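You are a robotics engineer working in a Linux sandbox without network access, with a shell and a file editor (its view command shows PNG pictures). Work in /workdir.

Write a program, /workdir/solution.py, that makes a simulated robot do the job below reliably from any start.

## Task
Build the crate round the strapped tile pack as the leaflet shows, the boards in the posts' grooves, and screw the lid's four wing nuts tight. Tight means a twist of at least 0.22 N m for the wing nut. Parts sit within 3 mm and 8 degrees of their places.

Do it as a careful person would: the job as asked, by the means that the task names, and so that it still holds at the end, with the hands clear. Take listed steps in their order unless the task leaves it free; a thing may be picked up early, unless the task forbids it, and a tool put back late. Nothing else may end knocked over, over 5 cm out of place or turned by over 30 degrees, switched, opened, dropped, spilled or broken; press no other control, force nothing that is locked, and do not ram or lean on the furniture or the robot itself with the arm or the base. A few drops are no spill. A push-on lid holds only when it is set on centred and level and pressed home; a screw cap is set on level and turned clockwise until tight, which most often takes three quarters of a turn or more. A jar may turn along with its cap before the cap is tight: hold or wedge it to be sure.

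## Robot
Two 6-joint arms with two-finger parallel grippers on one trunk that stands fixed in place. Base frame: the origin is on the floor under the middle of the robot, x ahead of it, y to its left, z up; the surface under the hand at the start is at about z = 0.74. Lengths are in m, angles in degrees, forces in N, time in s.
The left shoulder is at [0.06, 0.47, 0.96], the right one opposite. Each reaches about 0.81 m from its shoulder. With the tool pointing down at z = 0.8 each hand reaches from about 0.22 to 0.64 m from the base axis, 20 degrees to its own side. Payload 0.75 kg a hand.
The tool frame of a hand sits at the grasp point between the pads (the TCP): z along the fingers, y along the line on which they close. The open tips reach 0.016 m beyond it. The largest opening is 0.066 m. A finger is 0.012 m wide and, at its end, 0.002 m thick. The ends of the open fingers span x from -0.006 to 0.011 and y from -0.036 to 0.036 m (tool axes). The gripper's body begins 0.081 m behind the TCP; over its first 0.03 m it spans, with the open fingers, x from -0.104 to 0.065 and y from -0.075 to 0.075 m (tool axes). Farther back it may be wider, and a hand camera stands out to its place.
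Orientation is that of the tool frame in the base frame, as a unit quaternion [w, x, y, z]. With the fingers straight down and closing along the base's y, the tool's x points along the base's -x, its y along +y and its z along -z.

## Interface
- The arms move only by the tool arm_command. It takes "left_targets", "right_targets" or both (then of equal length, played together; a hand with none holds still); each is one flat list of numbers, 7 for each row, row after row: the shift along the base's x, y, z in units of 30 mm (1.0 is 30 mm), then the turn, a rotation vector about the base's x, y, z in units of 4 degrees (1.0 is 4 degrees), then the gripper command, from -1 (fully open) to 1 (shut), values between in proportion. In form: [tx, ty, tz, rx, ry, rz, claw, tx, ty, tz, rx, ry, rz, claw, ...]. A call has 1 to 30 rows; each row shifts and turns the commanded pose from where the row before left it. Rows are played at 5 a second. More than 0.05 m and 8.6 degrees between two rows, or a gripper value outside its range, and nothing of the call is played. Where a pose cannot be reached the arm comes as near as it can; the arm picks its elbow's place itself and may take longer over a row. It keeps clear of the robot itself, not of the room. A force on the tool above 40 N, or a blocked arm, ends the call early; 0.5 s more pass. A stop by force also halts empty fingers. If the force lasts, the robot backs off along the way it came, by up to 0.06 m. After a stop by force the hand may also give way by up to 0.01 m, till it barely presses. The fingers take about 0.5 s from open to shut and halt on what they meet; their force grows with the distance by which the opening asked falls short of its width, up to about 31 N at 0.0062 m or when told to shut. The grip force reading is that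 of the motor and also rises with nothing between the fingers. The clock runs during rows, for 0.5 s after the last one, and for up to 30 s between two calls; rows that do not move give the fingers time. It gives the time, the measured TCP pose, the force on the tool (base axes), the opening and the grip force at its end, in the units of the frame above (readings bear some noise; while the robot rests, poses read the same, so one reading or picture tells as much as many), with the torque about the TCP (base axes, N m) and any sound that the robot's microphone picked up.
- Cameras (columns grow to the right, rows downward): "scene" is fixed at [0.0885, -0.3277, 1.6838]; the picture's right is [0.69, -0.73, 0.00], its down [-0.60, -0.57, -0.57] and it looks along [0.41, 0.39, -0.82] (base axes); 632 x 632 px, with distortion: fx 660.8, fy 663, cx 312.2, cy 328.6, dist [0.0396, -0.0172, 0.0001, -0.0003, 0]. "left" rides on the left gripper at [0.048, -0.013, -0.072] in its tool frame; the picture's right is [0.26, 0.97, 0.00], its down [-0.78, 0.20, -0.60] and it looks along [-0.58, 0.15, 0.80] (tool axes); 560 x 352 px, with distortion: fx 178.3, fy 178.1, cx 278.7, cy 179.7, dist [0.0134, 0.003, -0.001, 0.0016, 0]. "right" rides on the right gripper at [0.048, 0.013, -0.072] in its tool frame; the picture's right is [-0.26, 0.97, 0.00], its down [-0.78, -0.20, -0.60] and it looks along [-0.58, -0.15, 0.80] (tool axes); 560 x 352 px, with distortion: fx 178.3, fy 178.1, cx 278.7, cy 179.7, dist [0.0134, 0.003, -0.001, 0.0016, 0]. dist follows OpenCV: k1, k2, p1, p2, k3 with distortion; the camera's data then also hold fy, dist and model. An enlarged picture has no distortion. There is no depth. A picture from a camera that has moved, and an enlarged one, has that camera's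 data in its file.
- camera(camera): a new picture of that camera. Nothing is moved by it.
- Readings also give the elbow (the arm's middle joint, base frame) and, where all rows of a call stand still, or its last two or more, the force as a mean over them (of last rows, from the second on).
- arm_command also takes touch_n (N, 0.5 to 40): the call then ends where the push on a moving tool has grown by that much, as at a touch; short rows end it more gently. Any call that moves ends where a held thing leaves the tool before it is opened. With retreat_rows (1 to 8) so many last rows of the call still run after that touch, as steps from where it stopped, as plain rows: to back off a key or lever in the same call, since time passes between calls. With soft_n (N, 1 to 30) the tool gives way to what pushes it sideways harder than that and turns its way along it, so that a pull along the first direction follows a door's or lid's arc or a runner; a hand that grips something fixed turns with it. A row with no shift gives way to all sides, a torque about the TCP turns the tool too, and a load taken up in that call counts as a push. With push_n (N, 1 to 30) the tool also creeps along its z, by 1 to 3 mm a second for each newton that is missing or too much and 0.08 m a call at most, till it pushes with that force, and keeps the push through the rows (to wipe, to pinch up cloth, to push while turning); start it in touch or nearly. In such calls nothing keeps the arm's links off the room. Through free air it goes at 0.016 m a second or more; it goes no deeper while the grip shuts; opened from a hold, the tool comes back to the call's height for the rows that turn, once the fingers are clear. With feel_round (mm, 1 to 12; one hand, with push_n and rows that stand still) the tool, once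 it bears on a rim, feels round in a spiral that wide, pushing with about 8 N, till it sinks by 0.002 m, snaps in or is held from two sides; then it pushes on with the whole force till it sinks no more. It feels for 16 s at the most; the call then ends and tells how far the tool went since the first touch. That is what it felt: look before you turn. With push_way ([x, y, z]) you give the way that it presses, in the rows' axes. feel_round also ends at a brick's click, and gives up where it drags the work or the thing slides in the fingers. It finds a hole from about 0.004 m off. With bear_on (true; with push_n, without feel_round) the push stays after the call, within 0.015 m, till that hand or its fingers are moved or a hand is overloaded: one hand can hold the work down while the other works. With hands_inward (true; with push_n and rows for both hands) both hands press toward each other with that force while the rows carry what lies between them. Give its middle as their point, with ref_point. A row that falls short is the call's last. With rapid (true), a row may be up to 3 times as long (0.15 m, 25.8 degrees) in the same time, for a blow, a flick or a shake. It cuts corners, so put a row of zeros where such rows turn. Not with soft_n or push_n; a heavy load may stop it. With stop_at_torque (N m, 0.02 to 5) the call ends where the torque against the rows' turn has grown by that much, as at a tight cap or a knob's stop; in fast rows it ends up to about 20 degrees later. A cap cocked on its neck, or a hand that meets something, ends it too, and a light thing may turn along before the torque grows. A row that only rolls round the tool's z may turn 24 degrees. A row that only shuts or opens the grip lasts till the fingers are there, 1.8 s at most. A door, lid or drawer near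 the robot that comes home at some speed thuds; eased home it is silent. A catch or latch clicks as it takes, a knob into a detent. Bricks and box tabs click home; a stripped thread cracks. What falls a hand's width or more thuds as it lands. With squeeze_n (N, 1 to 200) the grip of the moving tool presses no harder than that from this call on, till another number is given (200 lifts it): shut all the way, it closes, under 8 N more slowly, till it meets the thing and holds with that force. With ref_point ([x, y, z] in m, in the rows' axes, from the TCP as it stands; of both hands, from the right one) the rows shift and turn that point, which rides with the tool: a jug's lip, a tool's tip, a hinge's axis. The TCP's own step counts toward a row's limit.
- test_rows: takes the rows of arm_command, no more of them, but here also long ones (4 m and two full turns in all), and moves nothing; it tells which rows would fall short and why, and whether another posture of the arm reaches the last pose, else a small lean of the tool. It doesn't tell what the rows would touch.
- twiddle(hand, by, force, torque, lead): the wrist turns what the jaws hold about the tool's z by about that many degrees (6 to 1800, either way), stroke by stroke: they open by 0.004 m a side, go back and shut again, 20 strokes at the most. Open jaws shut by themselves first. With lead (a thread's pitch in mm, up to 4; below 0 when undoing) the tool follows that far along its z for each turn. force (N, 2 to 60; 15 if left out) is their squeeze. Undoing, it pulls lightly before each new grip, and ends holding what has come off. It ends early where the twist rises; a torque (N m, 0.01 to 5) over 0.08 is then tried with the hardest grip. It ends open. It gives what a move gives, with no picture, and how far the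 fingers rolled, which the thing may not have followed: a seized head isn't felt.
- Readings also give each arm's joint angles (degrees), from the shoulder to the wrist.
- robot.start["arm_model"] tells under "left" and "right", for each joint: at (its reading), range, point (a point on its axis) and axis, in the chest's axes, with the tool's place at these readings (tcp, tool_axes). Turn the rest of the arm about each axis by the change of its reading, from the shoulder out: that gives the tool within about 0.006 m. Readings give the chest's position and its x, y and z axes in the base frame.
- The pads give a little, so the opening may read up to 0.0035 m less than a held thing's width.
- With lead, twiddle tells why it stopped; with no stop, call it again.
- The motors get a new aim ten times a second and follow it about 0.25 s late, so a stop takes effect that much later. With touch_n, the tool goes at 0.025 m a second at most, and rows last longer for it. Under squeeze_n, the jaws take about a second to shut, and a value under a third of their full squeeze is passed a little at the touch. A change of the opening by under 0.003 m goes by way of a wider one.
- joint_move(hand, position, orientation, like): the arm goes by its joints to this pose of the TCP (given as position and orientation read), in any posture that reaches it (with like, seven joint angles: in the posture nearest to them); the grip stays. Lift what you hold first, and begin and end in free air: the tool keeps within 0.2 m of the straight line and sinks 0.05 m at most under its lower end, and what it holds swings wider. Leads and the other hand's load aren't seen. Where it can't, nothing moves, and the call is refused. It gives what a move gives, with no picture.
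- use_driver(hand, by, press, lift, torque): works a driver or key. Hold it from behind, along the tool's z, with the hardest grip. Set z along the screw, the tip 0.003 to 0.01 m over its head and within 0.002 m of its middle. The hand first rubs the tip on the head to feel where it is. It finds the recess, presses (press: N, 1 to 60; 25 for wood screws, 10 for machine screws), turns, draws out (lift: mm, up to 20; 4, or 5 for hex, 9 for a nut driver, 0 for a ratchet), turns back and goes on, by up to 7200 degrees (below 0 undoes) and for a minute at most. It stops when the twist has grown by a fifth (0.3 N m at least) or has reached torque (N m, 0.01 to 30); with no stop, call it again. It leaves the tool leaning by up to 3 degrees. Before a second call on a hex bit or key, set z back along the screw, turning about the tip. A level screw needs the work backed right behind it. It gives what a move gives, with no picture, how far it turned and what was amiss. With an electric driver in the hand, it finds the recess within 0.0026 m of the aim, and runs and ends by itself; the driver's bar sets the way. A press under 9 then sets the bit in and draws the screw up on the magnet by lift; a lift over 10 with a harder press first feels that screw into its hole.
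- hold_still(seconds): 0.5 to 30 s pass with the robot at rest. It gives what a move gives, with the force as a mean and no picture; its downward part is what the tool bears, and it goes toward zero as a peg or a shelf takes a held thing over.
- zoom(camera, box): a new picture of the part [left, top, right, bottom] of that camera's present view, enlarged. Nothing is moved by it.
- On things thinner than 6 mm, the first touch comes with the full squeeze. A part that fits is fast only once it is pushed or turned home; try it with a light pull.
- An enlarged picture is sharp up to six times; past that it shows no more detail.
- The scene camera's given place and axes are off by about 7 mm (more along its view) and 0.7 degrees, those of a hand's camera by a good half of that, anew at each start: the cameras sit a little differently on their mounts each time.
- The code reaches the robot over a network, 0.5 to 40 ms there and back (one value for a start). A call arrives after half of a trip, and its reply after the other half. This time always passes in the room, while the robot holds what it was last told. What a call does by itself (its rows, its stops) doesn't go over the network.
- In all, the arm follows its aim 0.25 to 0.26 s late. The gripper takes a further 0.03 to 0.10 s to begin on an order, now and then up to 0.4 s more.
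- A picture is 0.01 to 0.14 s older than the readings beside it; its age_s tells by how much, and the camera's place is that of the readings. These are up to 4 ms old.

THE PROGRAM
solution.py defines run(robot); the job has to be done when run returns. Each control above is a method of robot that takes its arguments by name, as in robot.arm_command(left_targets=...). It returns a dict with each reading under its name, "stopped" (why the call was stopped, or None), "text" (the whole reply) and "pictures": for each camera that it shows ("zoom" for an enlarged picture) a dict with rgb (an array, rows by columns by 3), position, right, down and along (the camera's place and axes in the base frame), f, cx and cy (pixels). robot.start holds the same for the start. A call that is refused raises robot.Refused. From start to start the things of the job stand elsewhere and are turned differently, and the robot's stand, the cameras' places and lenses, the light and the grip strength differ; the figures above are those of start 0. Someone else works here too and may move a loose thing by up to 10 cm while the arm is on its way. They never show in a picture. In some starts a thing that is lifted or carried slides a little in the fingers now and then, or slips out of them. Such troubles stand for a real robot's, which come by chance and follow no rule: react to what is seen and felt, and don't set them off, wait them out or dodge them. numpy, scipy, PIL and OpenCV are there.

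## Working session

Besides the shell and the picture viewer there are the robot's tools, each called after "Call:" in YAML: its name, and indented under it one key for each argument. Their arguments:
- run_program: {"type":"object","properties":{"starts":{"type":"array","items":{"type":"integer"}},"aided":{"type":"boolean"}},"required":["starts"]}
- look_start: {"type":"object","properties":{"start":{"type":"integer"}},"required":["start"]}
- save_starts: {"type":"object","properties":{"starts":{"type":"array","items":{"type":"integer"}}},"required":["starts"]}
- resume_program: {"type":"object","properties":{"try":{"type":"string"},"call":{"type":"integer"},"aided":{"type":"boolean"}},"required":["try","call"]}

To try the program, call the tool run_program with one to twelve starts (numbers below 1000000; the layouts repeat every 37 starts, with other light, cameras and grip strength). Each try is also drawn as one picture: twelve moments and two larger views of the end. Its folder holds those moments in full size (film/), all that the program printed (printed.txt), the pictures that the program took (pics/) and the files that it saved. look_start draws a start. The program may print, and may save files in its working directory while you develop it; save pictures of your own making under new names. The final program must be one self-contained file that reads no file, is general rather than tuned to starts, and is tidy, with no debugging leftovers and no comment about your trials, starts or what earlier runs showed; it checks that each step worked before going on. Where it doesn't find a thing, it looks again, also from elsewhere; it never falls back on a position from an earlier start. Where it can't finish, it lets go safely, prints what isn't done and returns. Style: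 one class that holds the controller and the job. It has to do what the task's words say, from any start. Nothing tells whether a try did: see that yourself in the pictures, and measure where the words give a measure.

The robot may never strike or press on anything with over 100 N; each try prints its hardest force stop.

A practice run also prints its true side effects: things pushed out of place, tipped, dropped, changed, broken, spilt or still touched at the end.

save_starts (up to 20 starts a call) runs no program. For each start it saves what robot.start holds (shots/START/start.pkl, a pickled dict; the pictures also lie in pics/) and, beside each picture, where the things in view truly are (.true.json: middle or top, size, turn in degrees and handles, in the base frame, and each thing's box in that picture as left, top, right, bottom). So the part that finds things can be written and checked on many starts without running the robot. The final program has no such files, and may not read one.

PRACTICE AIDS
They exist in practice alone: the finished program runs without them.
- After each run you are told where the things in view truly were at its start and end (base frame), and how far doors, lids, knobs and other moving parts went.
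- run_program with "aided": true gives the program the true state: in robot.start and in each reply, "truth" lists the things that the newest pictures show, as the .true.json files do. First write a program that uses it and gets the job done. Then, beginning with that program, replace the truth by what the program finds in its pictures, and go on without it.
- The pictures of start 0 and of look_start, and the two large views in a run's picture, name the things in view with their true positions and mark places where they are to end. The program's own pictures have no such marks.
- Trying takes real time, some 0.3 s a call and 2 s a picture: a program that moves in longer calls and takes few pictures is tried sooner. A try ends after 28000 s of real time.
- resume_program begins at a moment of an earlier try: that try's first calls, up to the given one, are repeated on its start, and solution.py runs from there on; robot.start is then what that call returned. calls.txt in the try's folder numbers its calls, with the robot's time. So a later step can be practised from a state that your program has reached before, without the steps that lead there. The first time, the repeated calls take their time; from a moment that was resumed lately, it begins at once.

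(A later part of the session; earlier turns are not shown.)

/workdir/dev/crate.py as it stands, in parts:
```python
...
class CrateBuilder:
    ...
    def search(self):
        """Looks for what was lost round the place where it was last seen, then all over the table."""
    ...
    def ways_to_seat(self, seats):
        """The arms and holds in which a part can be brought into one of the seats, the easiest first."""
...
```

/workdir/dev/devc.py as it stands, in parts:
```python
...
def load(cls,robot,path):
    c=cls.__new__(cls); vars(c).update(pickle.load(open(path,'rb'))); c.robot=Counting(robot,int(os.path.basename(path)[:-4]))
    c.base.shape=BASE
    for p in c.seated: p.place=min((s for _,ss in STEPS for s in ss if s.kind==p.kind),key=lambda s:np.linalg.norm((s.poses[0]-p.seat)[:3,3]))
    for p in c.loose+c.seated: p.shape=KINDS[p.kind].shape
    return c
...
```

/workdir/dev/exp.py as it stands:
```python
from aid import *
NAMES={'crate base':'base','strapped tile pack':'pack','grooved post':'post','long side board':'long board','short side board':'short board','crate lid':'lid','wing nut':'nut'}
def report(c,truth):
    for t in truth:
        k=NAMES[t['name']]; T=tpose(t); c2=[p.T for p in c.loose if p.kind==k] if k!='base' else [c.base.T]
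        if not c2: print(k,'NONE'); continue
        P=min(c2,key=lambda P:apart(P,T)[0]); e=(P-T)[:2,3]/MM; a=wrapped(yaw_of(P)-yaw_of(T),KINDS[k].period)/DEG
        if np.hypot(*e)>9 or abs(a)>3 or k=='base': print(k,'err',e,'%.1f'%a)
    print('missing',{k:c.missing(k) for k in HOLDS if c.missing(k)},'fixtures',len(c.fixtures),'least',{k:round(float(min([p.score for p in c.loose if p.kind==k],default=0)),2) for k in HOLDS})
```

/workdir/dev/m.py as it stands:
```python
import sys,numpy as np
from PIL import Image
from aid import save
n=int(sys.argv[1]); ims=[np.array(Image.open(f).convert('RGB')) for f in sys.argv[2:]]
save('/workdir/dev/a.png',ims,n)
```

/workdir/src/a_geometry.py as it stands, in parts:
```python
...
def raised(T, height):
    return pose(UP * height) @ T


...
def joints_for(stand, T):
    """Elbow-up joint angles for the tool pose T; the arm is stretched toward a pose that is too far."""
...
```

```bash
cd /workdir; grep STATION runs/042_start{1,3,11,26}/log.txt; for s in 11 26; do echo == $s; awk '/PLAN nut/{f=1} f' runs/042_start$s/log.txt | grep -v "over\|grip" | cut -c1-130 | head -48; done; echo == 1;  awk '/PLAN nut/{f=1} f' runs/042_start1/log.txt | grep "stroke\|tight\|PLAN\|RELAY" | cut -c1-130
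```

```text
runs/042_start1/log.txt:130 155s STATION [324.8 136.4  14. ] [324.8 136.4  14. ] cost 1.2 [] [] front 0.200
runs/042_start3/log.txt:106 133s STATION [565.1  75.5 -56.6] [355.1   5.5 -91.6] cost 3.7 ['post', 'nut'] [((-0.075, -0.055), '0.3'), ((0.075, -0.055), '0.8')] front 0.284
runs/042_start11/log.txt:119 145s STATION [403.   54.2 -39.3] [313.   24.2 -89.3] cost 2.1 [] [((-0.075, 0.055), '0.0'), ((0.075, -0.055), '0.3')] front 0.234
runs/042_start26/log.txt:159 155s STATION [511.9 -37.8  25.8] [301.9 -27.8  90.8] cost 4.0 ['post', 'post'] [((0.075, 0.055), '0.7'), ((-0.075, -0.055), '0.0')] front 0.236
== 11
732 873s PLAN nut right tilt 0 [ 75.  55. 140.] from [ 412.1 -466.6] short 0 cost 2.5
734 879s refit nut [-0.1 -0.9  0.7][-0.1  0.   0.8] 0.42/0.37/144
738 884s refit nut [0.1 0.1 0.7][-0.3 -0.1  0.2] 0.38/0.29/142
739 886s grasp [-0.5  0.7  0.3]
740 887s shut 36.8
750 908s measure [-2.  -0.9 -0.5][-0.   0.4  0.2] 0.47/640 | [-0.1 -0.4 -0.7][-0.3 -0.  -0. ] 0.51/236 | [-0.5 -0.2 -0. ][ 0.   0.
750 908s align [[ 2.4 -1.7 18.6]]
757 914s measure [-1.  -0.2 -0.1][-0.   0.2  0.1] 0.49/630 | [-0.1 -0.5 -0.7][-0.4 -0.  -0.1] 0.49/282 | [0.4 0.6 0.5][ 0.   0.1 -
757 914s align [[ 0.3 -0.7  4. ]]
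762 917s measure [-0.3 -0.3  0. ][-0.1  0.   0.1] 0.51/627 | [-0.  -0.2 -0.5][-0.1  0.  -0. ] 0.49/284 | [0.8 0.6 0.2][-0.1  0.1 -
762 917s align [[ 1.1 -1.  -2.7]]
767 933s stroke [-1.8 -3.  20.3] q5 144 twist 0.08 gap 25.8 
771 942s stroke [-1.4 -2.6 20.1] q5 145 twist 0.05 gap 26.1 
775 952s stroke [-1.5 -2.9 20.4] q5 145 twist 0.08 gap 26.4 
779 961s stroke [ 0.6 -2.7 22.7] q5 144 twist 0.07 gap 25.7 
783 970s stroke [ 0.2 -2.4 22.8] q5 145 twist 0.04 gap 25.9 
787 980s stroke [-0.2 -2.5 24.5] q5 145 twist 0.11 gap 26.1 
791 988s stroke [ 0.1 -3.3 24.4] q5 145 twist 0.09 gap 26.0 
795 997s stroke [ 0.9 -2.8 24.8] q5 145 twist 0.10 gap 26.2 
799 1005s stroke [ 0.  -3.1 23.5] q5 145 twist 0.01 gap 25.8 
803 1014s stroke [ 0.9 -2.7 23.9] q5 145 twist 0.12 gap 26.1 
807 1022s stopped stopped in row 5 (right hand): the torque grew by the amount asked; the commanded pose is now the measured one
807 1022s stroke [ 1.  -3.1 22.8] q5 11 twist -0.06 gap 25.9 stopped in row 5 (right hand): the torque grew by the amount asked; t
808 1027s tight 0.6313772310904255 0.07951819039180806
815 1035s measure [-0.1  1.9 -0.5][-0.1  0.1  1.6] 0.06/279 | [-2.7 -1.4  0.3][-0.4  0.4  2. ] 0.40/480 | [ 0.3 -1.5  1.3][-0.6 -0
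815 1035s TROUBLE the crate is not where it was ['<lambda>', 'fill_seat', 'screw_on', 'measure', 'lose']
830 1070s TROUBLE the crate is not to be seen ['search', 'find_crate']
844 1105s TROUBLE the crate is not to be seen ['search', 'find_crate']
858 1139s TROUBLE the crate is not to be seen ['search', 'find_crate']
872 1173s TROUBLE the crate is not to be seen ['search', 'find_crate']
874 1183s seated 15 cpu 163
== 26
946 1104s PLAN nut right tilt 0 [-75.  55. 140.] from [ 452.8 -467.4] short 0 cost 2.5
948 1111s refit nut [ 0.5 -0.8  0.8][0.2 0.  0.6] 0.41/0.29/144
952 1115s refit nut [ 0.   0.2 -0.3][ 0.3  0.  -0.3] 0.34/0.24/142
953 1117s grasp [-0.3  0.3  0.8]
954 1118s shut 37.
963 1133s measure [ 3.7 -0.4 -0.3][ 0.3 -0.3 -0.7] 0.38/600 | [ 0.1  1.  -1.4][ 1.8 -0.   0. ] 0.49/384 | [-2.7  0.1  0.3][ 0.3  0
963 1133s align [[ 0.9  9.6 20.8]]
971 1140s measure [1.  1.1 0.5][ 0.  -0.1  1. ] 0.44/543 | [-0.1  0.5 -0.9][ 0.1  0.  -0. ] 0.50/370 | [-0.1 -0.6  1. ][0.3 0.  0.
971 1140s align [[ 0.4 -0.8  4.9]]
976 1142s measure [ 0.2  0.4 -0.2][0.1 0.1 0. ] 0.44/528 | [-0.2  0.2 -0.4][ 0.1  0.1 -0.1] 0.49/366 | [0.4 0.4 0.3][ 0.1 -0.2 -0.
976 1142s align [[-0.4 -0.2 -2.4]]
981 1158s stroke [-2.2  1.9 28.2] q5 141 twist 0.17 gap 24.5 
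985 1168s stroke [ 3.9 -0.6 28.9] q5 141 twist 0.07 gap 26.0 
989 1176s stroke [ 4.3 -1.2 29.7] q5 141 twist 0.07 gap 25.9 
993 1186s stroke [ 3.4 -1.5 29.8] q5 140 twist 0.08 gap 26.1 
997 1196s stroke [ 1.5 -0.3 31.5] q5 141 twist 0.02 gap 26.2 
1001 1205s stroke [ 2.1 -0.5 31.8] q5 141 twist 0.02 gap 25.9 
1005 1215s stroke [ 1.3  0.5 33. ] q5 141 twist 0.07 gap 25.7 
1009 1224s stroke [ 0.1  0.3 30.8] q5 140 twist 0.05 gap 25.7 
1013 1234s stroke [ 0.9 -0.3 31.7] q5 141 twist 0.03 gap 26.0 
1017 1244s stroke [ 0.6  1.1 32.2] q5 141 twist 0.03 gap 26.1 
1021 1254s stroke [ 0.2  0.4 31.7] q5 140 twist 0.07 gap 26.1 
1025 1263s stroke [ 0.7 -0.4 30.4] q5 141 twist 0.06 gap 26.0 
1029 1273s stroke [ 0.2  0.  30.4] q5 141 twist 0.09 gap 26.0 
1033 1283s stroke [ 0.8  0.4 31.4] q5 140 twist 0.06 gap 25.6 
1037 1293s stroke [ 0.6  0.1 31.6] q5 141 twist 0.05 gap 25.9 
1041 1302s stroke [ 0.7  0.2 30.2] q5 140 twist 0.08 gap 25.8 
1045 1312s stroke [-0.4 -1.2 30.1] q5 140 twist 0.08 gap 25.9 
1049 1321s stroke [ 0.6 -0.  31.6] q5 140 twist 0.06 gap 25.9 
1053 1331s stroke [ 0.3  0.3 31.3] q5 141 twist 0.07 gap 26.2 
1057 1341s stroke [ 0.6  0.2 31.2] q5 140 twist 0.05 gap 26.0 
1061 1350s stroke [ 0.   0.8 32. ] q5 140 twist 0.07 gap 26.0 
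1065 1360s stroke [-0.3 -0.2 30. ] q5 141 twist 0.02 gap 26.0 
1069 1370s stroke [ 0.5  0.2 31.1] q5 141 twist 0.08 gap 25.9 
1073 1380s stroke [ 0.2 -0.4 30.8] q5 140 twist 0.05 gap 25.9 
1073 1380s TROUBLE the nut does not get tight ['<lambda>', 'fill_seat', 'screw_on', 'tighten']
1073 1380s PLAN nut right tilt 0 [-75. -55. 140.] from [ 301.4 -384.7] short 0 cost 2.5
1077 1392s refit nut [-0.1  0.5 -0. ][ 0.  -0.  -0.1] 0.17/0.00/9
1077 1392s TROUBLE the nut is not where it was ['<lambda>', 'fill_seat', 'pick', 'grasp', 'refit', 'lose']
1081 1396s stock nut [ 300.5 -386.3  -15.6] wide 0.53/0.44 close 0.56/0.47 n 0.84
1081 1396s PLAN nut right tilt 0 [-75. -55. 140.] from [ 300.5 -386.3] short 0 cost 2.5
1082 1402s stopped stopped in row 21 (right hand): the force on the tool passed its limit at 49 N (the readings are from after the
1082 1402s PLAN nut right tilt 0 [-75. -55. 140.] from [ 300.5 -386.3] short 0 cost 2.5
1086 1409s refit nut [0.2 0.1 0.4][0.3 0.  1.4] 0.52/0.38/142
1093 1419s refit nut [-0.3 -0.   0.3][0.3 0.2 0.1] 0.53/0.44/143
1094 1421s grasp [1.1 2.3 0.2]
1095 1422s shut 36.4
1103 1432s measure [-0.1 -0.6 -0.5][ 0.1 -0.1  1.8] 0.09/653 | [-0.4 -0.2  0.2][-0.3  0.1 -0. ] 0.47/232 | [ 0.2  0.1 -0.9][ 0.5  
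== 1
848 981s PLAN nut right tilt 0 [-75. -55. 140.] from [ 513.8 -177.5] short 0 cost 4.0
974 1125s PLAN nut right tilt 0 [-75. -55. 140.] from [ 450.8 -149.5] short 0 cost 3.8
1117 1283s PLAN nut right tilt 0 [-75. -55. 140.] from [ 449.9 -149.2] short 0 cost 3.6
1259 1439s PLAN nut right tilt 0 [-75. -55. 140.] from [ 451.4 -149.1] short 0 cost 3.4
1308 1505s stroke [ 4.1 -6.3 17.4] q5 145 twist 0.12 gap 26.5 
1312 1514s stroke [-6.6  3.4 22.7] q5 145 twist 0.08 gap 25.2 
1316 1523s stroke [ 2.9 -3.8 17.3] q5 144 twist 0.06 gap 25.6 
1320 1532s stroke [ 0.9 -2.6 17.2] q5 145 twist 0.04 gap 26.5 
1324 1541s stroke [-1.7 -0.5 19.1] q5 145 twist 0.03 gap 26.5 
1328 1550s stroke [-1.5 -1.3 20. ] q5 145 twist 0.05 gap 26.2 
1332 1559s stroke [-3.7  0.6 19.7] q5 144 twist 0.01 gap 26.7 
1336 1567s stroke [-4.9  0.9 19.4] q5 144 twist 0.03 gap 25.5 
1340 1576s stroke [-4.1  0.3 18.6] q5 145 twist 0.02 gap 25.7 
1344 1584s stroke [-4.2  0.3 18.5] q5 145 twist 0.08 gap 25.7 
1348 1592s stroke [ 2.  -0.6 28.9] q5 13 twist -0.04 gap 25.9 stopped in row 6 (right hand): the torque grew by the amount asked; 
1349 1596s tight 0.4774362510120795 0.04541242495297656
```

View /workdir/runs/042_start3/film.png

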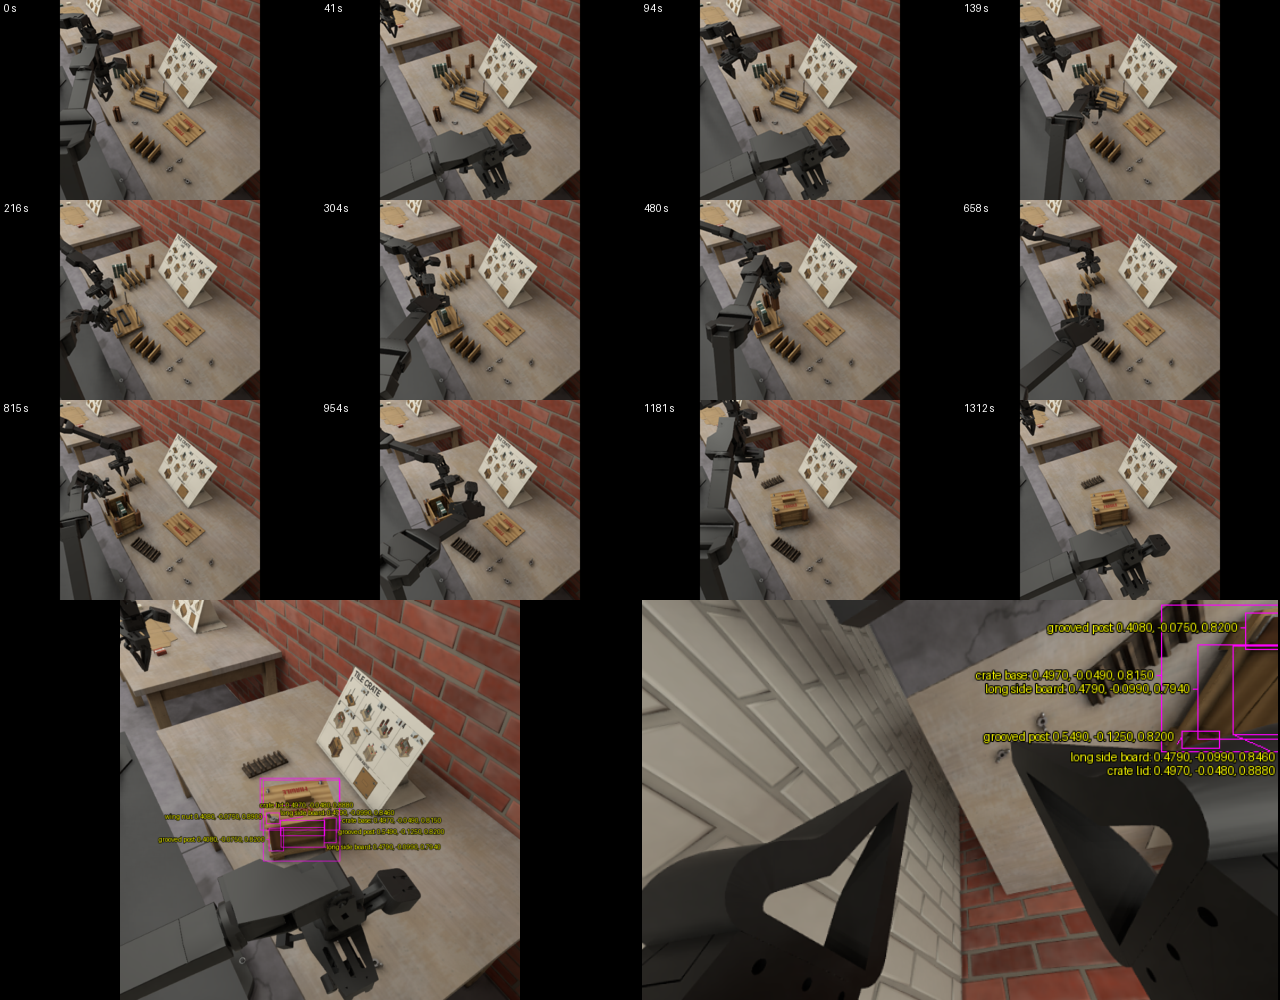

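```bash
cd /workdir/dev; cat > t_plans.py <<'EOF'
from devc import *
import glob,re
class R:
    start={'time':1}; Refused=Exception
for d in sorted(glob.glob('../runs/%s_start*'%sys.argv[1])):
    L=open(d+'/log.txt').read().split('\n'); idx=[i for i,l in enumerate(L) if ' PLAN ' in l or ' RELAY ' in l]+[len(L)]
    for i,j in zip(idx,idx[1:]):
        if ' PLAN ' not in L[i]: continue
        n=int(L[i].split()[0]); c=load(Dev,R(),d+'/ck/%d.pkl'%n)
        m=re.search(r'PLAN (.*) (left|right) tilt (\S+) \[(.*?)\]',L[i]); kind,hand,tilt,S=m[1],m[2],int(m[3]),np.array(m[4].split(),float)*MM
        seats=[s for _,ss in STEPS for s in ss if s.kind==kind and np.linalg.norm(s.poses[0][:3,3]-S)<MM]
        puts=c.ways_to_seat(seats); mine=[p for p in puts if p.arm.hand==hand and p.hold.tilt==tilt]
        if not mine: continue
        p=mine[0]; T=c.base.T@p.S@p.hold.G; e=p.seat.mouth-p.S[2,3]
        q=[joints_for(p.arm.stand,raised(T,h))[2]/DEG for h in (p.short,e+p.seat.hover)]
        body=L[i:j]; ov=sum(' over' in l for l in body); st=sum(' stopped' in l and 'force' in l for l in body); me=sum(' measure' in l for l in body)
        if q[1]<62 or st or ov>24: print(d[-7:],n,kind,hand,'tilt',tilt,'q2 %.0f %.0f'%tuple(q),'cost %.1f best %.1f'%(p.cost,puts[0].cost),'over',ov,'meas',me,'STOPS %d'%st if st else '')
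EOF
python3 t_plans.py 042
```

```text
_start1 282 post left tilt 0 q2 74 55 cost 0.0 best 0.0 over 7 meas 4 
_start1 518 short board right tilt 20 q2 52 39 cost 2.0 best 0.0 over 15 meas 5 
_start1 570 short board right tilt 60 q2 37 31 cost 6.8 best 0.0 over 9 meas 4 
_start1 725 lid right tilt 50 q2 43 39 cost 4.5 best 0.0 over 17 meas 16 
_start1 848 nut right tilt 0 q2 39 32 cost 1.5 best 0.0 over 18 meas 18 
_start1 974 nut right tilt 0 q2 42 36 cost 1.3 best 0.0 over 38 meas 18 
_start1 1117 nut right tilt 0 q2 44 39 cost 1.1 best 0.0 over 38 meas 18 
_start1 1259 nut right tilt 0 q2 47 42 cost 0.9 best 0.0 over 16 meas 7 
start11 250 post left tilt 20 q2 79 62 cost 0.9 best 0.0 over 4 meas 4 
start11 287 post left tilt 40 q2 58 39 cost 3.5 best 0.4 over 4 meas 4 
start11 368 short board right tilt 40 q2 44 32 cost 6.5 best 2.2 over 5 meas 4 
start11 446 long board left tilt 0 q2 64 49 cost 0.4 best 0.4 over 8 meas 6 
start11 539 short board right tilt -40 q2 44 34 cost 4.4 best 0.0 over 6 meas 5 
start11 619 long board left tilt 0 q2 60 49 cost 0.4 best 0.4 over 9 meas 9 
start11 686 lid right tilt 0 q2 50 44 cost 0.7 best 0.0 over 6 meas 5 
start11 732 nut right tilt 0 q2 65 61 cost 0.0 best 0.0 over 5 meas 6 
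start14 295 post left tilt 10 q2 75 57 cost 0.4 best 0.4 over 11 meas 4 
start14 522 short board right tilt 20 q2 53 41 cost 1.9 best 0.0 over 9 meas 4 
start14 720 lid right tilt 30 q2 49 44 cost 2.3 best 0.0 over 3 meas 4 
start14 759 nut right tilt 0 q2 45 40 cost 1.0 best 0.0 over 12 meas 2 
start15 188 post left tilt 10 q2 66 45 cost 1.1 best 0.9 over 4 meas 4 
start15 225 post left tilt 20 q2 73 56 cost 0.9 best 0.0 over 3 meas 1 STOPS 1
start15 247 post left tilt 20 q2 73 56 cost 0.9 best 0.0 over 5 meas 4 
start15 284 post left tilt -30 q2 55 30 cost 3.5 best 0.8 over 3 meas 2 STOPS 1
start15 315 post left tilt -30 q2 55 31 cost 3.4 best 0.8 over 3 meas 2 STOPS 2
start15 339 post left tilt -30 q2 55 31 cost 3.4 best 0.8 over 4 meas 5 STOPS 5
start15 368 post left tilt -30 q2 55 31 cost 3.4 best 0.8 over 3 meas 1 STOPS 1
start17 225 post left tilt 0 q2 67 46 cost 0.6 best 0.4 over 7 meas 4 
start17 265 post left tilt 30 q2 71 54 cost 1.6 best 0.0 over 9 meas 4 STOPS 1
start26 312 post left tilt 0 q2 72 53 cost 0.2 best 0.2 over 4 meas 4 
start26 350 post left tilt 20 q2 66 45 cost 1.5 best 0.0 over 5 meas 4 
start26 388 post left tilt 30 q2 57 34 cost 3.0 best 0.0 over 5 meas 2 STOPS 2
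start26 493 short board right tilt 10 q2 52 37 cost 3.9 best 2.2 over 3 meas 4 
start26 529 long board left tilt 0 q2 70 57 cost 0.0 best 0.0 over 5 meas 4 
start26 569 long board left tilt -10 q2 62 48 cost 1.2 best 0.1 over 12 meas 8 
start26 728 short board right tilt 10 q2 51 37 cost 1.6 best 0.0 over 8 meas 5 
start26 773 long board left tilt 0 q2 67 57 cost 0.0 best 0.0 over 7 meas 4 
start26 814 long board left tilt 10 q2 57 46 cost 1.0 best 0.1 over 8 meas 5 
start26 1081 nut right tilt 0 q2 83 80 cost 0.0 best 0.0 over 0 meas 1 STOPS 1
_start3 241 post left tilt 0 q2 67 45 cost 0.7 best 0.4 over 5 meas 4 
_start3 339 post right tilt 10 q2 76 58 cost 0.4 best 0.4 over 3 meas 4 
_start3 423 short board right tilt 40 q2 44 32 cost 6.6 best 2.2 over 5 meas 4 
_start3 461 long board left tilt 0 q2 70 57 cost 0.0 best 0.0 over 6 meas 4 
_start3 502 long board left tilt -10 q2 57 41 cost 1.7 best 1.2 over 8 meas 4 
_start3 584 short board right tilt -40 q2 44 33 cost 4.4 best 0.0 over 7 meas 4 
_start3 625 long board left tilt 0 q2 69 59 cost 0.0 best 0.0 over 13 meas 16 
_start3 731 long board left tilt 20 q2 65 56 cost 0.9 best 0.9 over 5 meas 5 
_start3 775 lid right tilt 10 q2 62 57 cost 0.4 best 0.4 over 10 meas 5 
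_start3 826 nut right tilt 0 q2 63 59 cost 0.0 best 0.0 over 4 meas 6 
_start4 385 short board left tilt 20 q2 66 56 cost 3.0 best 2.0 over 16 meas 5 
_start4 626 short board right tilt 30 q2 45 31 cost 3.2 best 0.0 over 8 meas 3 STOPS 2
_start4 662 short board right tilt 30 q2 45 31 cost 3.2 best 0.0 over 4 meas 1 STOPS 1
_start4 686 short board right tilt 30 q2 45 31 cost 3.2 best 0.0 over 23 meas 7 STOPS 1
_start4 927 lid right tilt 40 q2 49 45 cost 2.9 best 0.0 over 9 meas 5 
_start7 249 post left tilt 0 q2 72 52 cost 0.2 best 0.2 over 4 meas 5 
_start7 291 post left tilt 10 q2 65 43 cost 1.2 best 0.0 over 5 meas 4 
_start7 348 post right tilt 10 q2 76 58 cost 0.4 best 0.4 over 3 meas 1 STOPS 1
_start7 370 post right tilt 10 q2 76 58 cost 0.4 best 0.4 over 3 meas 4 
_start7 464 short board left tilt 20 q2 68 59 cost 3.2 best 2.2 over 5 meas 4 
_start7 543 long board left tilt 0 q2 52 32 cost 1.5 best 1.0 over 29 meas 12 STOPS 3
_start7 692 short board left tilt 20 q2 66 57 cost 0.9 best 0.0 over 12 meas 2 STOPS 1
_start7 739 short board left tilt 0 q2 103 95 cost 0.0 best 0.0 over 0 meas 1 STOPS 1
_start9 291 post left tilt 10 q2 69 49 cost 0.8 best 0.8 over 3 meas 4 
_start9 327 post left tilt 30 q2 58 36 cost 2.8 best 0.6 over 6 meas 4 
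_start9 366 short board right tilt 0 q2 67 56 cost 2.2 best 2.2 over 4 meas 4 
_start9 404 short board right tilt 20 q2 66 56 cost 3.2 best 3.2 over 6 meas 4 
_start9 486 long board left tilt -10 q2 54 36 cost 2.0 best 0.0 over 10 meas 5 
_start9 535 short board right tilt 0 q2 67 57 cost 0.0 best 0.0 over 5 meas 4 
_start9 573 short board right tilt 20 q2 66 56 cost 0.9 best 0.9 over 2 meas 1 
_start9 602 short board right tilt 20 q2 66 56 cost 0.9 best 0.9 over 4 meas 1 
_start9 633 short board right tilt 20 q2 66 57 cost 0.9 best 0.9 over 7 meas 4 
_start9 711 long board left tilt 10 q2 49 34 cost 1.8 best 0.0 over 0 meas 0 
```

```bash
cd /workdir; sed -n 150,225p runs/042_start17/log.txt | cut -c1-170
```

```text
289 371s   over [[-0.1  1.   0.4]] [-0.2  0.   0.1]
290 373s   over [[1.2 0.7 0. ]] [ 0. -0.  0.]
291 373s grip left [-0.1 19.7 -8.5][11.5  0.1  0. ] 0.57/0.00/156
294 373s measure [1.  1.1 0.6][ 0.1 -0.1  0.4] 0.61/1217 | [-0.1 -0.1  0.3][-0.2  0.1 -0.1] 0.56/497 cam [0. 0. 0.][0. 0. 0.]
294 373s align [[-3.5 20.2 -2.8]]
295 375s down [4.9 1.9 2.9]
296 377s down [ 4.2 -1.   7. ]
297 380s down [ 4.2 -7.8 26.4]
298 382s stopped stopped in row 11 (left hand): the force on the tool passed its limit at 40 N (the readings are from after the stop); the commanded pose is now the measu
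298 382s down [  4.  -16.4  49.2]
299 388s down [  5.  -16.6  48.8]
305 392s measure [ 1.5 -1.4  0.9][-0.1 -0.1  0.6] 0.58/1521 | [-0.9  0.2  2.1][0.2 0.3 0.1] 0.14/644 cam [0. 0. 0.][0. 0. 0.]
305 392s seated [0.  2.1 1.7][ 0.2  0.  -0.5] 0.14
305 392s RELAY post left tilt 0 [521.6 305.3] [244. -50.] cost 3.9
309 402s refit post [-0.1  0.6  0.8][-0.2  0.1  0.5] 0.73/0.68/444
310 404s   over [[ 0.6 -1.6  8.1]] [0.3 0.8 0.1]
311 405s   over [[-0.1 -0.3 -2.4]] [-0.1 -0.1  0.2]
312 405s refit post [-0.5 -0.4 -0.3][-0.1  0.  -0.3] 0.67/0.64/324
313 407s grasp [ 0.3  0.2 -0.4]
314 408s shut 28.8
316 410s grip left [0.1 0.1 0.1][-0. -0. -0.] 0.65/0.61/289
319 421s grip left [-16.3  -0.3   2.3][ 0.1 10.1 -0. ] 0.20/0.11/262
321 424s   over [[-13.8   0.2 -13.1]] [ 1.1  0.8 -0.9]
322 426s   over [[-15.1  -2.5  -1.1]] [ 0.9  0.1 -1.2]
323 428s   over [[-11.1  -3.5  -2.9]] [ 0.7 -0.4 -1.4]
324 430s stopped stopped in row 5 (left hand): the force on the tool passed its limit at 40 N (the readings are from after the stop); the commanded pose is now the measur
324 430s TROUBLE the left arm met something ['<lambda>', 'fill_seat', 'relay', 'set_down', 'come_over']
330 445s grip left [-3.   0.6  0. ][0.2 1.9 0. ] 0.25/0.00/292
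332 448s   over [[9.2 0.  3.4]] [ 1.7 -0.1  0.1]
333 450s   over [[0.7 0.4 0.6]] [-0.2 -0.1  0. ]
337 454s refit post [-2.2 -3.4  0.6][-0.  -0.  -2.1] 0.70/0.64/351
337 454s RELAY post left tilt 0 [344.  398.5] [244. -50.] cost 3.9
340 457s refit post [-0.1 -0.2 -0.4][-0.1  0.   0.3] 0.69/0.65/327
341 459s   over [[ 0.3  0.7 -3.4]] [-0.3 -0.  -0.2]
342 461s   over [[-0.3 -0.5 -0.2]] [ 0.3 -0.  -0. ]
343 461s refit post [-0.   0.1 -0. ][-0.1 -0.   0. ] 0.68/0.62/322
344 463s grasp [0.4 0.5 0.3]
345 464s shut 29.3
347 466s grip left [ 0.1 -0.2  0.9][-0.2 -0.1 -0. ] 0.70/0.56/289
350 478s grip left [-8.2 -0.4  0.9][0.3 4.8 0. ] 0.23/0.15/307
352 481s   over [[-15.   -0.2 -16.5]] [ 1.4  0.9 -1.2]
353 483s   over [[-8.2  1.5 -2.8]] [0.7 0.7 0. ]
354 485s stopped stopped in row 6 (left hand): the force on the tool passed its limit at 40 N (the readings are from after the stop); the commanded pose is now the measur
354 485s TROUBLE the left arm met something ['<lambda>', 'fill_seat', 'relay', 'set_down', 'come_over']
360 500s grip left [-2.5  0.2  0.1][0.  1.7 0. ] 0.21/0.00/292
362 503s   over [[8.6 0.2 6.1]] [1.8 0.1 0. ]
363 505s   over [[ 0.1 -0.8 -1.2]] [ 0.  -0.1  0.1]
367 509s refit post [ 0.7 -2.9  0.1][ 1.3 -1.5  6.4] 0.34/0.04/444
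367 509s TROUBLE the post is not where it was ['empty_hands', 'set_down', 'refit', 'lose']
372 515s stock post [343.2 399.7 125.5] wide 0.77/0.72 close 0.79/0.75 n 0.51
372 515s RELAY post left tilt 0 [343.2 399.7] [244. -50.] cost 3.9
374 519s refit post [ 0.  -0.4  0.1][-0.1 -0.  -0.1] 0.70/0.66/326
375 521s   over [[-0.2  1.2 -1.9]] [ 0.2  0.  -0.1]
376 521s refit post [-0.   0.   0.4][-0.1 -0.   0. ] 0.70/0.65/325
377 523s grasp [ 0.2  1.3 -0.6]
378 524s shut 29.1
380 526s grip left [-0.1  1.1  0.7][ 0.6 -0.1  0.1] 0.68/0.61/290
383 537s grip left [-6.9  0.   0.4][0.4 4.  0.1] 0.29/0.22/308
385 541s   over [[-16.    4.3 -22.2]] [ 1.7  1.7 -0.7]
386 543s   over [[-5.9  0.1 -2.4]] [ 0.7  0.5 -0.1]
387 544s   over [[-2.4 -3.6 -5.5]] [-0.1 -0.7 -0.9]
388 546s   over [[-1.2 -3.  -6.4]] [-0.2 -0.6 -0.7]
389 548s   over [[ 2.  -1.4 -9.4]] [-0.4 -0.5 -0.4]
390 549s   over [[  8.4   2.5 -15.3]] [-0.8 -0.3  0. ]
391 550s   over [[ 12.4   6.8 -22.9]] [-0.8  0.7  0.8]
392 552s   over [[ 12.2   2.7 -15.5]] [-1.1  0.5  0.4]
393 554s   over [[14.1  1.1 -5.1]] [-1.3 -0.3  0.4]
394 556s   over [[15.  -0.9  1. ]] [-1.5 -0.9  0.5]
398 560s refit post [-0.5 -0.6 -0.1][ 0.1  0.1 88.9] 0.02/0.00/150
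398 560s TROUBLE the post is not where it was ['<lambda>', 'fill_seat', 'relay', 'set_down', 'refit', 'lose']
405 573s stock post [235.2 -43.1  94.3] wide 0.38/0.03 close 0.28/0.01 n 0.56
469 647s TROUBLE no free way for the right arm ['search', 'survey', 'take_stock', 'look_down', 'travel']
472 652s seated 4 cpu 76
```

```bash
cd /workdir; show(){ awk -v a=$2 -v b=$3 '$1>=a && $1<=b' runs/042_start$1/log.txt | grep -v " over " | cut -c1-${4:-215}; }; show 3 625 731 | grep -v grip | head -44; echo; show 7 543 640 | grep -v "measure\|grip left \[-\?0\.[0-9]* *-\?0\.[0-9]* *-\?0\.[0-9]*\]"
```

```text
625 808s measure [ 0.  -0.9  0.8][-0.2 -0.1  0. ] 0.52/656 | [0.5 1.5 0.4][1.4 0.3 0.3] 0.56/504 | [ 0.3 -0.5  1.1][-0.   0.1 -5.1] 0.63/400 | [1.3 0.3 0.7][ 0.1 -0.  -3. ] 0.59/793 cam [0. 0. 0.][0. 0. 0.]
625 808s seated [-0.2  1.4 -0.4][1.3 0.4 0.4] 0.56
625 808s PLAN long board left tilt 0 [  0. -55.  80.] from [491.  286.5] short 0 cost 2.5
627 815s refit long board [-0.  -2.   0.3][0.2 0.2 0.1] 0.46/0.42/297
632 821s refit long board [-0.1  0.4  0.2][ 0.3  0.3 -0. ] 0.48/0.42/295
633 823s grasp [0.7 0.5 0.5]
634 824s shut 6.7
643 838s measure [-1.3 -0.  -0.2][ 0.   0.3 -0.1] 0.54/913 | [-0.   0.2  0. ][ 0.2  0.4 -0.1] 0.47/328 | [-1.1 -0.  -0.1][ 0.1 -0.1 -3.6] 0.56/519 | [0.3 0.2 0.1][ 0.1 -0.   1.1] 0.59/325 cam [0. 0. 0.][0. 0. 0.]
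643 838s align [[-0.3  1.1 28.8] [-0.3 -0.2 28.4]]
651 845s measure [-0.6  0.1 -0.2][0.  0.2 0. ] 0.53/925 | [-0.1  0.2  0.6][ 0.2  0.7 -0.1] 0.55/454 | [0.1 0.  0. ][ 0.1 -0.1 -3.4] 0.60/424 | [ 0.5 -1.   0.1][-0.2  0.   1.1] 0.57/295 cam [0. 0. 0.][0. 0. 0.]
651 845s align [[-0.8 -0.3  4. ] [-0.8 -0.7  3.1]]
656 848s measure [-0.8  0.4 -0.1][0.1 0.3 0. ] 0.52/955 | [-0.3  0.2  0.4][ 0.2  1.6 -0.2] 0.59/477 | [0.2 0.3 0.6][ 0.2 -0.3 -3.5] 0.63/399 | [ 0.7 -0.9  0.1][-0.2 -0.1  1.1] 0.55/356 cam [0. 0. 0.][0. 0. 0.]
656 848s align [[ -1.5  -0.2   0.1] [ -2.    0.1 -10.6]]
661 855s measure [ 0.8 -0.2  0.2][0.2 0.1 0. ] 0.54/942 | [-0.5  0.1  0.5][ 0.2  0.9 -0.1] 0.56/472 | [ 1.3 -0.2  0.1][ 0.1 -0.2 -3.5] 0.71/354 | [-0.5 -0.9 -0. ][-0.3 -0.1  2.8] 0.49/466 cam [0. 0. 0.][0. 0. 0.]
661 855s align [[-2.4 -0.9 -0.7] [-2.7  0.1 -9.3]]
666 858s measure [0.  0.4 0.3][ 0.2  0.1 -0. ] 0.53/895 | [-0.2  0.1  0.1][ 0.2  0.1 -0. ] 0.53/456 | [ 0.1  0.6 -0.1][ 0.2 -0.1 -3.7] 0.70/373 | [ 0.   0.2 -0. ][-0.2 -0.1  2.7] 0.55/420 cam [0. 0. 0.][0. 0. 0.]
666 858s align [[-3.4 -1.4 15.3] [-3.7 -0.8  5.7]]
673 863s measure [-0.5  0.6  0.1][0.1 0.1 0.1] 0.53/878 | [-0.4  0.   0.2][ 0.2  0.1 -0. ] 0.55/476 | [ 0.1  0.7 -0.1][ 0.2 -0.1 -3.5] 0.71/354 | [ 0.4  0.7 -0.2][-0.2 -0.1  2.9] 0.49/487 cam [0. 0. 0.][0. 0. 0.]
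673 863s align [[-0.1 -0.3  4.9] [-0.1 -0.1  4. ]]
678 866s measure [-0.2  0.4  0.2][ 0.2  0.1 -0. ] 0.56/879 | [-0.3  0.   0.1][ 0.2  0.4 -0. ] 0.58/484 | [0.4 0.6 0.3][ 0.2 -0.2 -3.7] 0.72/362 | [ 0.1  0.5 -0.3][-0.3 -0.1  2.8] 0.51/516 cam [0. 0. 0.][0. 0. 0.]
678 866s align [[-1.3 -0.1 -0.2] [-1.5  0.  -6.5]]
683 873s measure [-0.6  0.3  0.3][ 0.2  0.2 -0. ] 0.54/864 | [-0.4  0.   0.3][0.2 1.  0. ] 0.56/504 | [-0.1  0.8  0. ][ 0.2 -0.1 -3.7] 0.76/328 | [-0.2  0.8 -0.2][-0.3  0.2  3.8] 0.47/555 cam [0. 0. 0.][0. 0. 0.]
683 873s align [[-2.4  0.1 -0.5] [-2.7  0.1 -9.5]]
688 876s measure [-0.4 -0.1  0.3][ 0.   0.1 -0.1] 0.55/862 | [-0.7  0.1  0.4][ 0.2 -0.  -0. ] 0.52/468 | [-0.3  0.6  0.1][ 0.1 -0.  -3.7] 0.75/373 | [-0.4  0.6  0.1][-0.3  0.1  2.9] 0.50/538 cam [0. 0. 0.][0. 0. 0.]
688 876s align [[-4.3  0.4 16. ] [-4.7  0.5  5.4]]
696 883s measure [-0.1  0.3  0.4][-0.   0.1  0. ] 0.55/835 | [-0.5 -0.1  0.1][0.2 0.2 0. ] 0.57/492 | [-0.3  0.9  0.3][ 0.  -0.  -3.6] 0.77/345 | [0.1 0.4 0.2][-0.1  0.1  3.2] 0.44/606 cam [0. 0. 0.][0. 0. 0.]
696 883s align [[-0.4 -0.2  5.5] [-0.4 -0.2  4.6]]
701 886s measure [-0.6  0.1  0.2][0.1 0.2 0.1] 0.55/849 | [-0.8 -0.   0.4][0.1 0.5 0.1] 0.57/503 | [-0.   0.5  0.2][ 0.  -0.1 -3.7] 0.78/330 | [-0.2  0.7 -0.2][-0.2  0.1  3.2] 0.46/578 cam [0. 0. 0.][0. 0. 0.]
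701 886s align [[-0.8  0.1 -0.4] [-1.   0.3 -7.3]]
706 892s measure [-0.5 -0.3  0.2][ 0.1  0.2 -0.1] 0.56/847 | [-0.8 -0.1  0.5][0.1 0.6 0. ] 0.57/533 | [-0.   0.5  0.2][ 0.2  0.1 -3.6] 0.77/352 | [-0.6  0.7 -0.2][-0.2  0.3  5.2] 0.48/596 cam [0. 0. 0.][0. 0. 0.]
706 892s align [[-1.   0.4 -0.6] [-1.3  0.  -9.3]]
711 895s measure [-0.5  0.2 -0.1][-0.   0.1  0.1] 0.57/814 | [-0.8 -0.   1. ][0.2 0.6 0. ] 0.56/492 | [0.4 0.8 0.3][ 0.1 -0.1 -3.5] 0.72/386 | [ 0.2  0.6 -0.1][-0.3  0.3  4.8] 0.48/575 cam [0. 0. 0.][0. 0. 0.]
711 895s align [[-2.9 -0.3 16.4] [-3.5 -0.2  3.9]]
718 901s measure [-0.2  0.1  0.5][-0.   0.1 -0. ] 0.58/795 | [-0.1  0.   0.1][ 0.2 -0.4  0. ] 0.60/510 | [0.4 0.9 0.6][ 0.1 -0.1 -3.6] 0.75/362 | [-0.   0.3  0.4][-0.2  0.2  4.6] 0.50/595 cam [0. 0. 0.][0. 0. 0.]
718 901s align [[ 0.  -0.1  4. ] [ 0.   0.   4.3]]
723 903s measure [-0.1 -0.1  0.4][-0.1  0.1  0.1] 0.57/821 | [ 0.2 -0.1 -0.3][ 0.1 -0.5  0.1] 0.61/511 | [0.5 0.8 0.5][ 0.1  0.  -1.9] 0.70/343 | [-0.  -0.   0.3][-0.3  0.3  4.7] 0.48/590 cam [0. 0. 0.][0. 0. 0.]
723 903s align [[ 0.3  0.4 -6.5] [ 0.3  0.3 -6.3]]
724 906s down [-0.4 -0.4  0.3]
725 908s down [-0.1  0.3  0.4]
731 912s measure [-0.1  0.3  0.1][0.2 0.  0.1] 0.63/938 | [ 0.2  0.1 -1.2][ 0.1 -0.3 -0.2] 0.45/774 | [0.7 0.9 0.4][ 0.3 -0.2 -1. ] 0.64/372 | [ 0.4  0.3 -0.2][-0.3 -0.2  4.5] 0.52/750 cam [0. 0. 0.][0. 0. 0.]
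731 912s seated [-0.  -0.  -0.6][-0.2 -0.2 -0.1] 0.45
731 912s PLAN long board left tilt 20 [ 0. 55. 80.] from [610.6 289.6] short 0 cost 4.4

543 682s seated [-0.  -0.2  0. ][-0.3  0.1  0.1] 0.41
543 682s PLAN long board left tilt 0 [ 0. 55. 28.] from [513.2 294.2] short 0 cost 4.0
545 688s refit long board [ 0.7 -2.  -0.2][ 0.1 -0.1  0. ] 0.51/0.18/268
549 692s refit long board [ 0.2  0.  -0.3][ 0.1 -0.   0. ] 0.51/0.12/251
550 694s grasp [1.4 0.2 0.1]
551 695s shut 6.7
558 711s grip left [ 0.3 -0.1  1. ][-0.1 -0.8  0. ] 0.35/0.00/98
561 711s align [[-0.4  5.6 26.4] [-0.5  6.1 31.1]]
565 717s grip left [ 0.2 -0.1  0.6][-0.  -0.4  0. ] 0.39/0.00/99
568 717s align [[-1.5 -0.5  2.3] [-1.6 -0.8  3.1]]
571 721s grip left [ 0.1 -0.1  1.7][-0.  -0.2  0.1] 0.43/0.00/100
574 721s align [[-0.4  0.4  4.3] [-0.5  0.2  9.5]]
583 736s grip left [10.6 -0.1  1.4][ -0.  -15.3   0.1] 0.41/0.00/112
586 736s align [[ 13.7  -2.2 -12.8] [  8.2  -1.6  24.1]]
595 750s grip left [10.2 -0.1  1. ][ -0.  -15.9   0.1] 0.47/0.00/136
598 750s align [[ 12.9   0.9 -14.8] [  6.6   0.3  24.8]]
607 765s grip left [ 8.3  0.5 -8.6][ -0.1 -14.5   0.1] 0.46/0.00/153
610 765s align [[ 13.7   0.5 -18.2] [  9.   -0.5  16.2]]
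614 771s grip left [ 0.2  0.1 -0.2][-0.1 -0.4  0. ] 0.43/0.00/151
617 771s align [[1.5 0.6 3.7] [1.5 0.2 7. ]]
619 773s grip left [ 1.1  0.2 -1.2][-0.1 -0.8 -0. ] 0.44/0.00/149
622 773s align [[ 4.3  0.  -8.1] [ 4.2 -0.5 -4.4]]
623 776s down [ 0.8 -3.2 14. ]
624 778s down [ 3.4 -9.1 33.4]
625 781s down [  3.9 -12.7  59.9]
626 782s down [  4.7 -15.8  60.6]
635 794s refit base [4.7 5.3 1.5][-0.   0.   0.1] 0.49/0.27/2802
635 794s PLAN short board right tilt 0 [75.  0. 80.] from [ 330.1 -200.3] short 0 cost 2.2
637 800s refit short board [-0.8 -0.  -0.6][-0.1  0.  -0.1] 0.63/0.01/210
```

```bash
cd /workdir; show(){ awk -v a=$2 -v b=$3 '$1>=a && $1<=b' runs/042_start$1/log.txt | grep -v " over " | cut -c1-${4:-200}; }; show 9 573 650 | grep -v "refit\|grasp\|shut"; show 9 711 730; echo; show 14 759 790; echo; show 26 686 700; echo; show 1 848 900 | grep "measure\|align" | head -14
```

```text
573 702s measure [-0.2 -0.2 -0.1][-0.1  0.1 -0. ] 0.47/1118 | [-0.7  0.2 -0.1][ 0.2  0.2 -0. ] 0.39/568 | [-0.3 -0.4  0.7][-0.1 -0.1 -0.2] 0.53/469 | [ 0.7  0.5 -0.1][0.  0.  1.3] 0.44/580 cam [0. 0. 
573 702s seated [-0.7  0.1 -0.1][0.3 0.2 0.1] 0.39
573 702s PLAN short board right tilt 20 [75.  0. 80.] from [ 307.3 -258.6] short 0 cost 4.3
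584 722s grip right [ 0.7 -0.1  1.7][-0.1  0.1  0. ] 0.43/0.00/159
587 730s grip right [-0.1 -0.  -0.3][-0.1 -0.   0. ] 0.37/0.00/159
590 730s measure [ 0.6 -0.6  1.1][-0. -0. -0.] 0.32/458 | [-0.1  0.  -0.6][-0.2 -0.2 -0. ] 0.42/458 | [-1.1  1.2  1.4][ 0.1  0.1 -0.8] 0.57/654 | [-1.6 -1.1  0.7][-0.2  0.3  2.2] 0.45/557 cam [0. 0. 0
590 730s TROUBLE the crate is not where it was ['<lambda>', 'fill_seat', 'enter', 'measure', 'lose']
594 741s grip right [-0.2  0.2 -0.5][ 0. -0. -0.] 0.48/0.00/161
602 752s PLAN short board right tilt 20 [75.  0. 80.] from [ 460.2 -175.6] short 0 cost 4.0
613 765s grip right [-0.4  0.5 -0.5][ 0.3 -0.1 -0.1] 0.48/0.00/164
617 775s grip right [0.3 0.1 0.7][ 0.   0.1 -0. ] 0.38/0.00/164
620 775s measure [ 0.4 -0.2  0.4][ 0.1 -0.1  0.1] 0.34/467 | [0.  0.2 0.4][ 0.1  0.2 -0.1] 0.42/452 | [-0.6  0.5  0.8][ 0.   0.1 -0.3] 0.62/752 | [-1.1 -1.1  0.2][-0.3  0.3  2.3] 0.49/564 cam [0. 0. 0
620 775s TROUBLE the crate is not where it was ['<lambda>', 'fill_seat', 'enter', 'measure', 'lose']
624 785s grip right [-0.2  0.3 -0.2][ 0.1  0.1 -0.1] 0.49/0.00/164
633 798s PLAN short board right tilt 20 [75.  0. 80.] from [ 460.7 -175.9] short 0 cost 4.0
645 814s grip right [ 0.3 -0.   0.6][-0.1  0.2  0. ] 0.46/0.00/165
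649 824s grip right [ 0.2 -0.5 -2.6][-0.1  0.8  0.1] 0.44/0.00/173
711 884s measure [-0.2  0.3  0.2][ 0.1  0.1 -0.1] 0.41/740 | [-0.2 -3.1 -1.1][-3.6 -0.3  0.3] 0.43/740 | [-0.3  0.2  0.2][ 0.3 -0.3 -0. ] 0.59/511 | [-0.5 -0.  -0. ][-0.1  0.1 -0.6] 0.60/314 cam [0. 0
711 884s seated [-0.3 -3.4 -0.9][-3.6 -0.2  0.4] 0.43
711 884s PLAN long board left tilt 10 [  0. -55.  80.] from [488.9 233.6] short 0 cost 4.7
713 889s refit long board [-1.2 -1.5  0.4][0.1 0.1 2. ] 0.22/0.00/272
713 889s TROUBLE the long board is not where it was ['<lambda>', 'fill_seat', 'pick', 'grasp', 'refit', 'lose']
724 902s stock long board [341.4 106.3  -5.7] wide 0.24/0.00 close 0.19/0.00 n 0.57

759 972s measure [-0.1 -0.1  1. ][ 0.  -0.3  0. ] 0.52/982 | [ 1.  -0.3  0.1][0.  0.1 0.3] 0.69/960 cam [-0.5 -1.1 -1.2][ 0.2 -0.2 -0. ]
759 972s seated [ 0.2 -0.5 -0.4][-0.1 -0.2  0.3] 0.69
759 972s PLAN nut right tilt 0 [ 75. -55. 140.] from [ 385.6 -275.3] short 0 cost 3.5
762 979s refit nut [-1.5  0.9  0.2][0.1 0.1 2.2] 0.51/0.42/142
767 985s refit nut [-0.1 -0.  -0. ][0.1 0.3 0.2] 0.51/0.45/141
768 987s grasp [ 0.9 -1.3 -1.2]
769 988s shut 36.9
771 990s grip right [-0.3  0.1  0.4][ 0.1  0.  -0. ] 0.56/0.46/115
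774 999s grip right [-0.3 -0.4  0.7][-0.6  0.1 -0.1] 0.50/0.44/115
777 999s measure [ 4.5 -0.1  0.4][-0.  -0.1  0.2] 0.52/696 | [-0.3  0.1 -0.2][ 0.3  0.1 -0.1] 0.44/342 | [-3.7 -0.5  0.3][-0.2  0.2  0.6] 0.61/735 cam [0. 0. 0.][0. 0. 0.]
777 999s align [[ 4.3 -1.5 17.1]]
782 1006s grip right [-0.4 -0.3  0.4][-0.8  0.  -0.1] 0.49/0.42/115
785 1006s measure [ 1.8  0.7 -1.1][-0.2  0.4 -0.5] 0.33/678 | [-0.2  1.  -1.2][ 1.9  0.  -0.1] 0.45/358 | [ 0.1 -0.7  1. ][-0.5 -0.3  0.2] 0.49/751 cam [0. 0. 0.][0. 0. 0.]
785 1006s TROUBLE the crate is not where it was ['<lambda>', 'fill_seat', 'enter', 'measure', 'lose']
788 1014s grip right [-0.4  0.3 -0.4][ 0.5  0.  -0.1] 0.53/0.39/115

689 822s measure [ 0.4  0.2 -0.4][-0. -0. -0.] 0.59/846 | [-0.5  1.1 -1.1][ 2.1 -0.  -0.5] 0.47/552 | [-1.  -0.1 -0.6][-0.1  0.1 -0.4] 0.64/615 | [ 1.   0.8 -0.2][-0.2 -0.1  4.1] 0.55/649 cam [0. 0. 0
689 822s seated [-0.7  1.3 -0.4][ 2.  -0.  -0.4] 0.47
689 822s PLAN short board left tilt 10 [75.  0. 80.] from [719.1 647.7] short 0 cost 11.0
691 830s refit short board [-0.3 -2.   0. ][-0.  -0.   1.1] 0.03/0.02/241
691 830s TROUBLE the short board is not where it was ['<lambda>', 'fill_seat', 'pick', 'grasp', 'refit', 'lose']
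694 834s stock short board [814.6 639.9 -87.8] wide 0.31/0.00 close 0.26/0.00 n 0.63
695 834s stock short board [528.1 637.1 -89.9] wide 0.28/0.00 close 0.21/0.00 n 0.63
698 837s stock short board [795.1 760.1 -89.5] wide 0.38/0.00 close 0.43/0.00 n 0.49
699 837s stock short board [766.  727.2 -89.6] wide 0.31/0.00 close 0.30/0.00 n 0.63

848 981s measure [-1.4 -2.9 -1.6][-0.8  0.2  1.1] 0.47/1019 | [ 0.1  0.8 -0.6][ 0.2 -0.3  0.9] 0.67/822 cam [1.4 1.2 0.3][ 0.1 -0.1 -0.4]
866 1015s measure [-0.9  1.  -0.1][ 0.1  0.4 -0. ] 0.48/584 | [0. 0. 0.][-0.  -0.1 -0.1] 0.51/332 | [0.7 2.2 0.9][-0.2  0.1  0.1] 0.68/696 cam [0. 0. 0.][0. 0. 0.]
866 1015s align [[ 2.  -1.9 17.9]]
873 1021s measure [-0.1 -0.5 -0.9][0.1 0.2 0. ] 0.49/522 | [-0.1 -0.6 -0.9][-0.5 -0.1 -0.1] 0.49/354 | [0.9 1.4 1.9][ 0.  -0.1  0. ] 0.68/651 cam [0. 0. 0.][0. 0. 0.]
873 1021s align [[-0.9 -0.7  5.8]]
884 1035s measure [-1.1  0.6 -1.1][-0.   0.3  0.2] 0.49/545 | [0.1 0.5 0.6][ 0.9 -0.1 -0.2] 0.47/364 | [0.2 2.6 0.9][-0.3  0.   0.2] 0.66/690 cam [0. 0. 0.][0. 0. 0.]
884 1035s align [[-0.5  0.5  6.2]]
889 1038s measure [-1.2 -0.3 -1.3][ 0.1  0.3 -0.1] 0.50/524 | [0.  0.1 0.1][-0.  -0.1 -0.1] 0.48/362 | [0.1 1.5 0.8][-0.2 -0.  -0. ] 0.63/662 cam [0. 0. 0.][0. 0. 0.]
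889 1038s align [[-0.7  0.4 -1.1]]
894 1045s measure [-1.1  0.3 -1. ][0.1 0.3 0.1] 0.51/524 | [0. 0. 0.][-0.1 -0.1 -0.1] 0.46/362 | [0.3 1.8 0.8][-0.1  0.   0.2] 0.65/659 cam [0. 0. 0.][0. 0. 0.]
894 1045s align [[-0.7  0.4 -1.2]]
899 1047s measure [-1.7 -0.3 -1.2][0.1 0.4 0.1] 0.51/527 | [0.  0.3 0.3][ 0.3 -0.1 -0.2] 0.46/362 | [-0.2  1.4  0.7][-0.2  0.1  0.2] 0.66/668 cam [0. 0. 0.][0. 0. 0.]
899 1047s align [[-0.8  0.5  2.7]]
```

```bash
cd /workdir/dev; python3 m.py 1 ../runs/042_start9/dbg/0590_measure.jpg ../runs/042_start14/dbg/0785_measure.jpg
```

```text
(no output)
```

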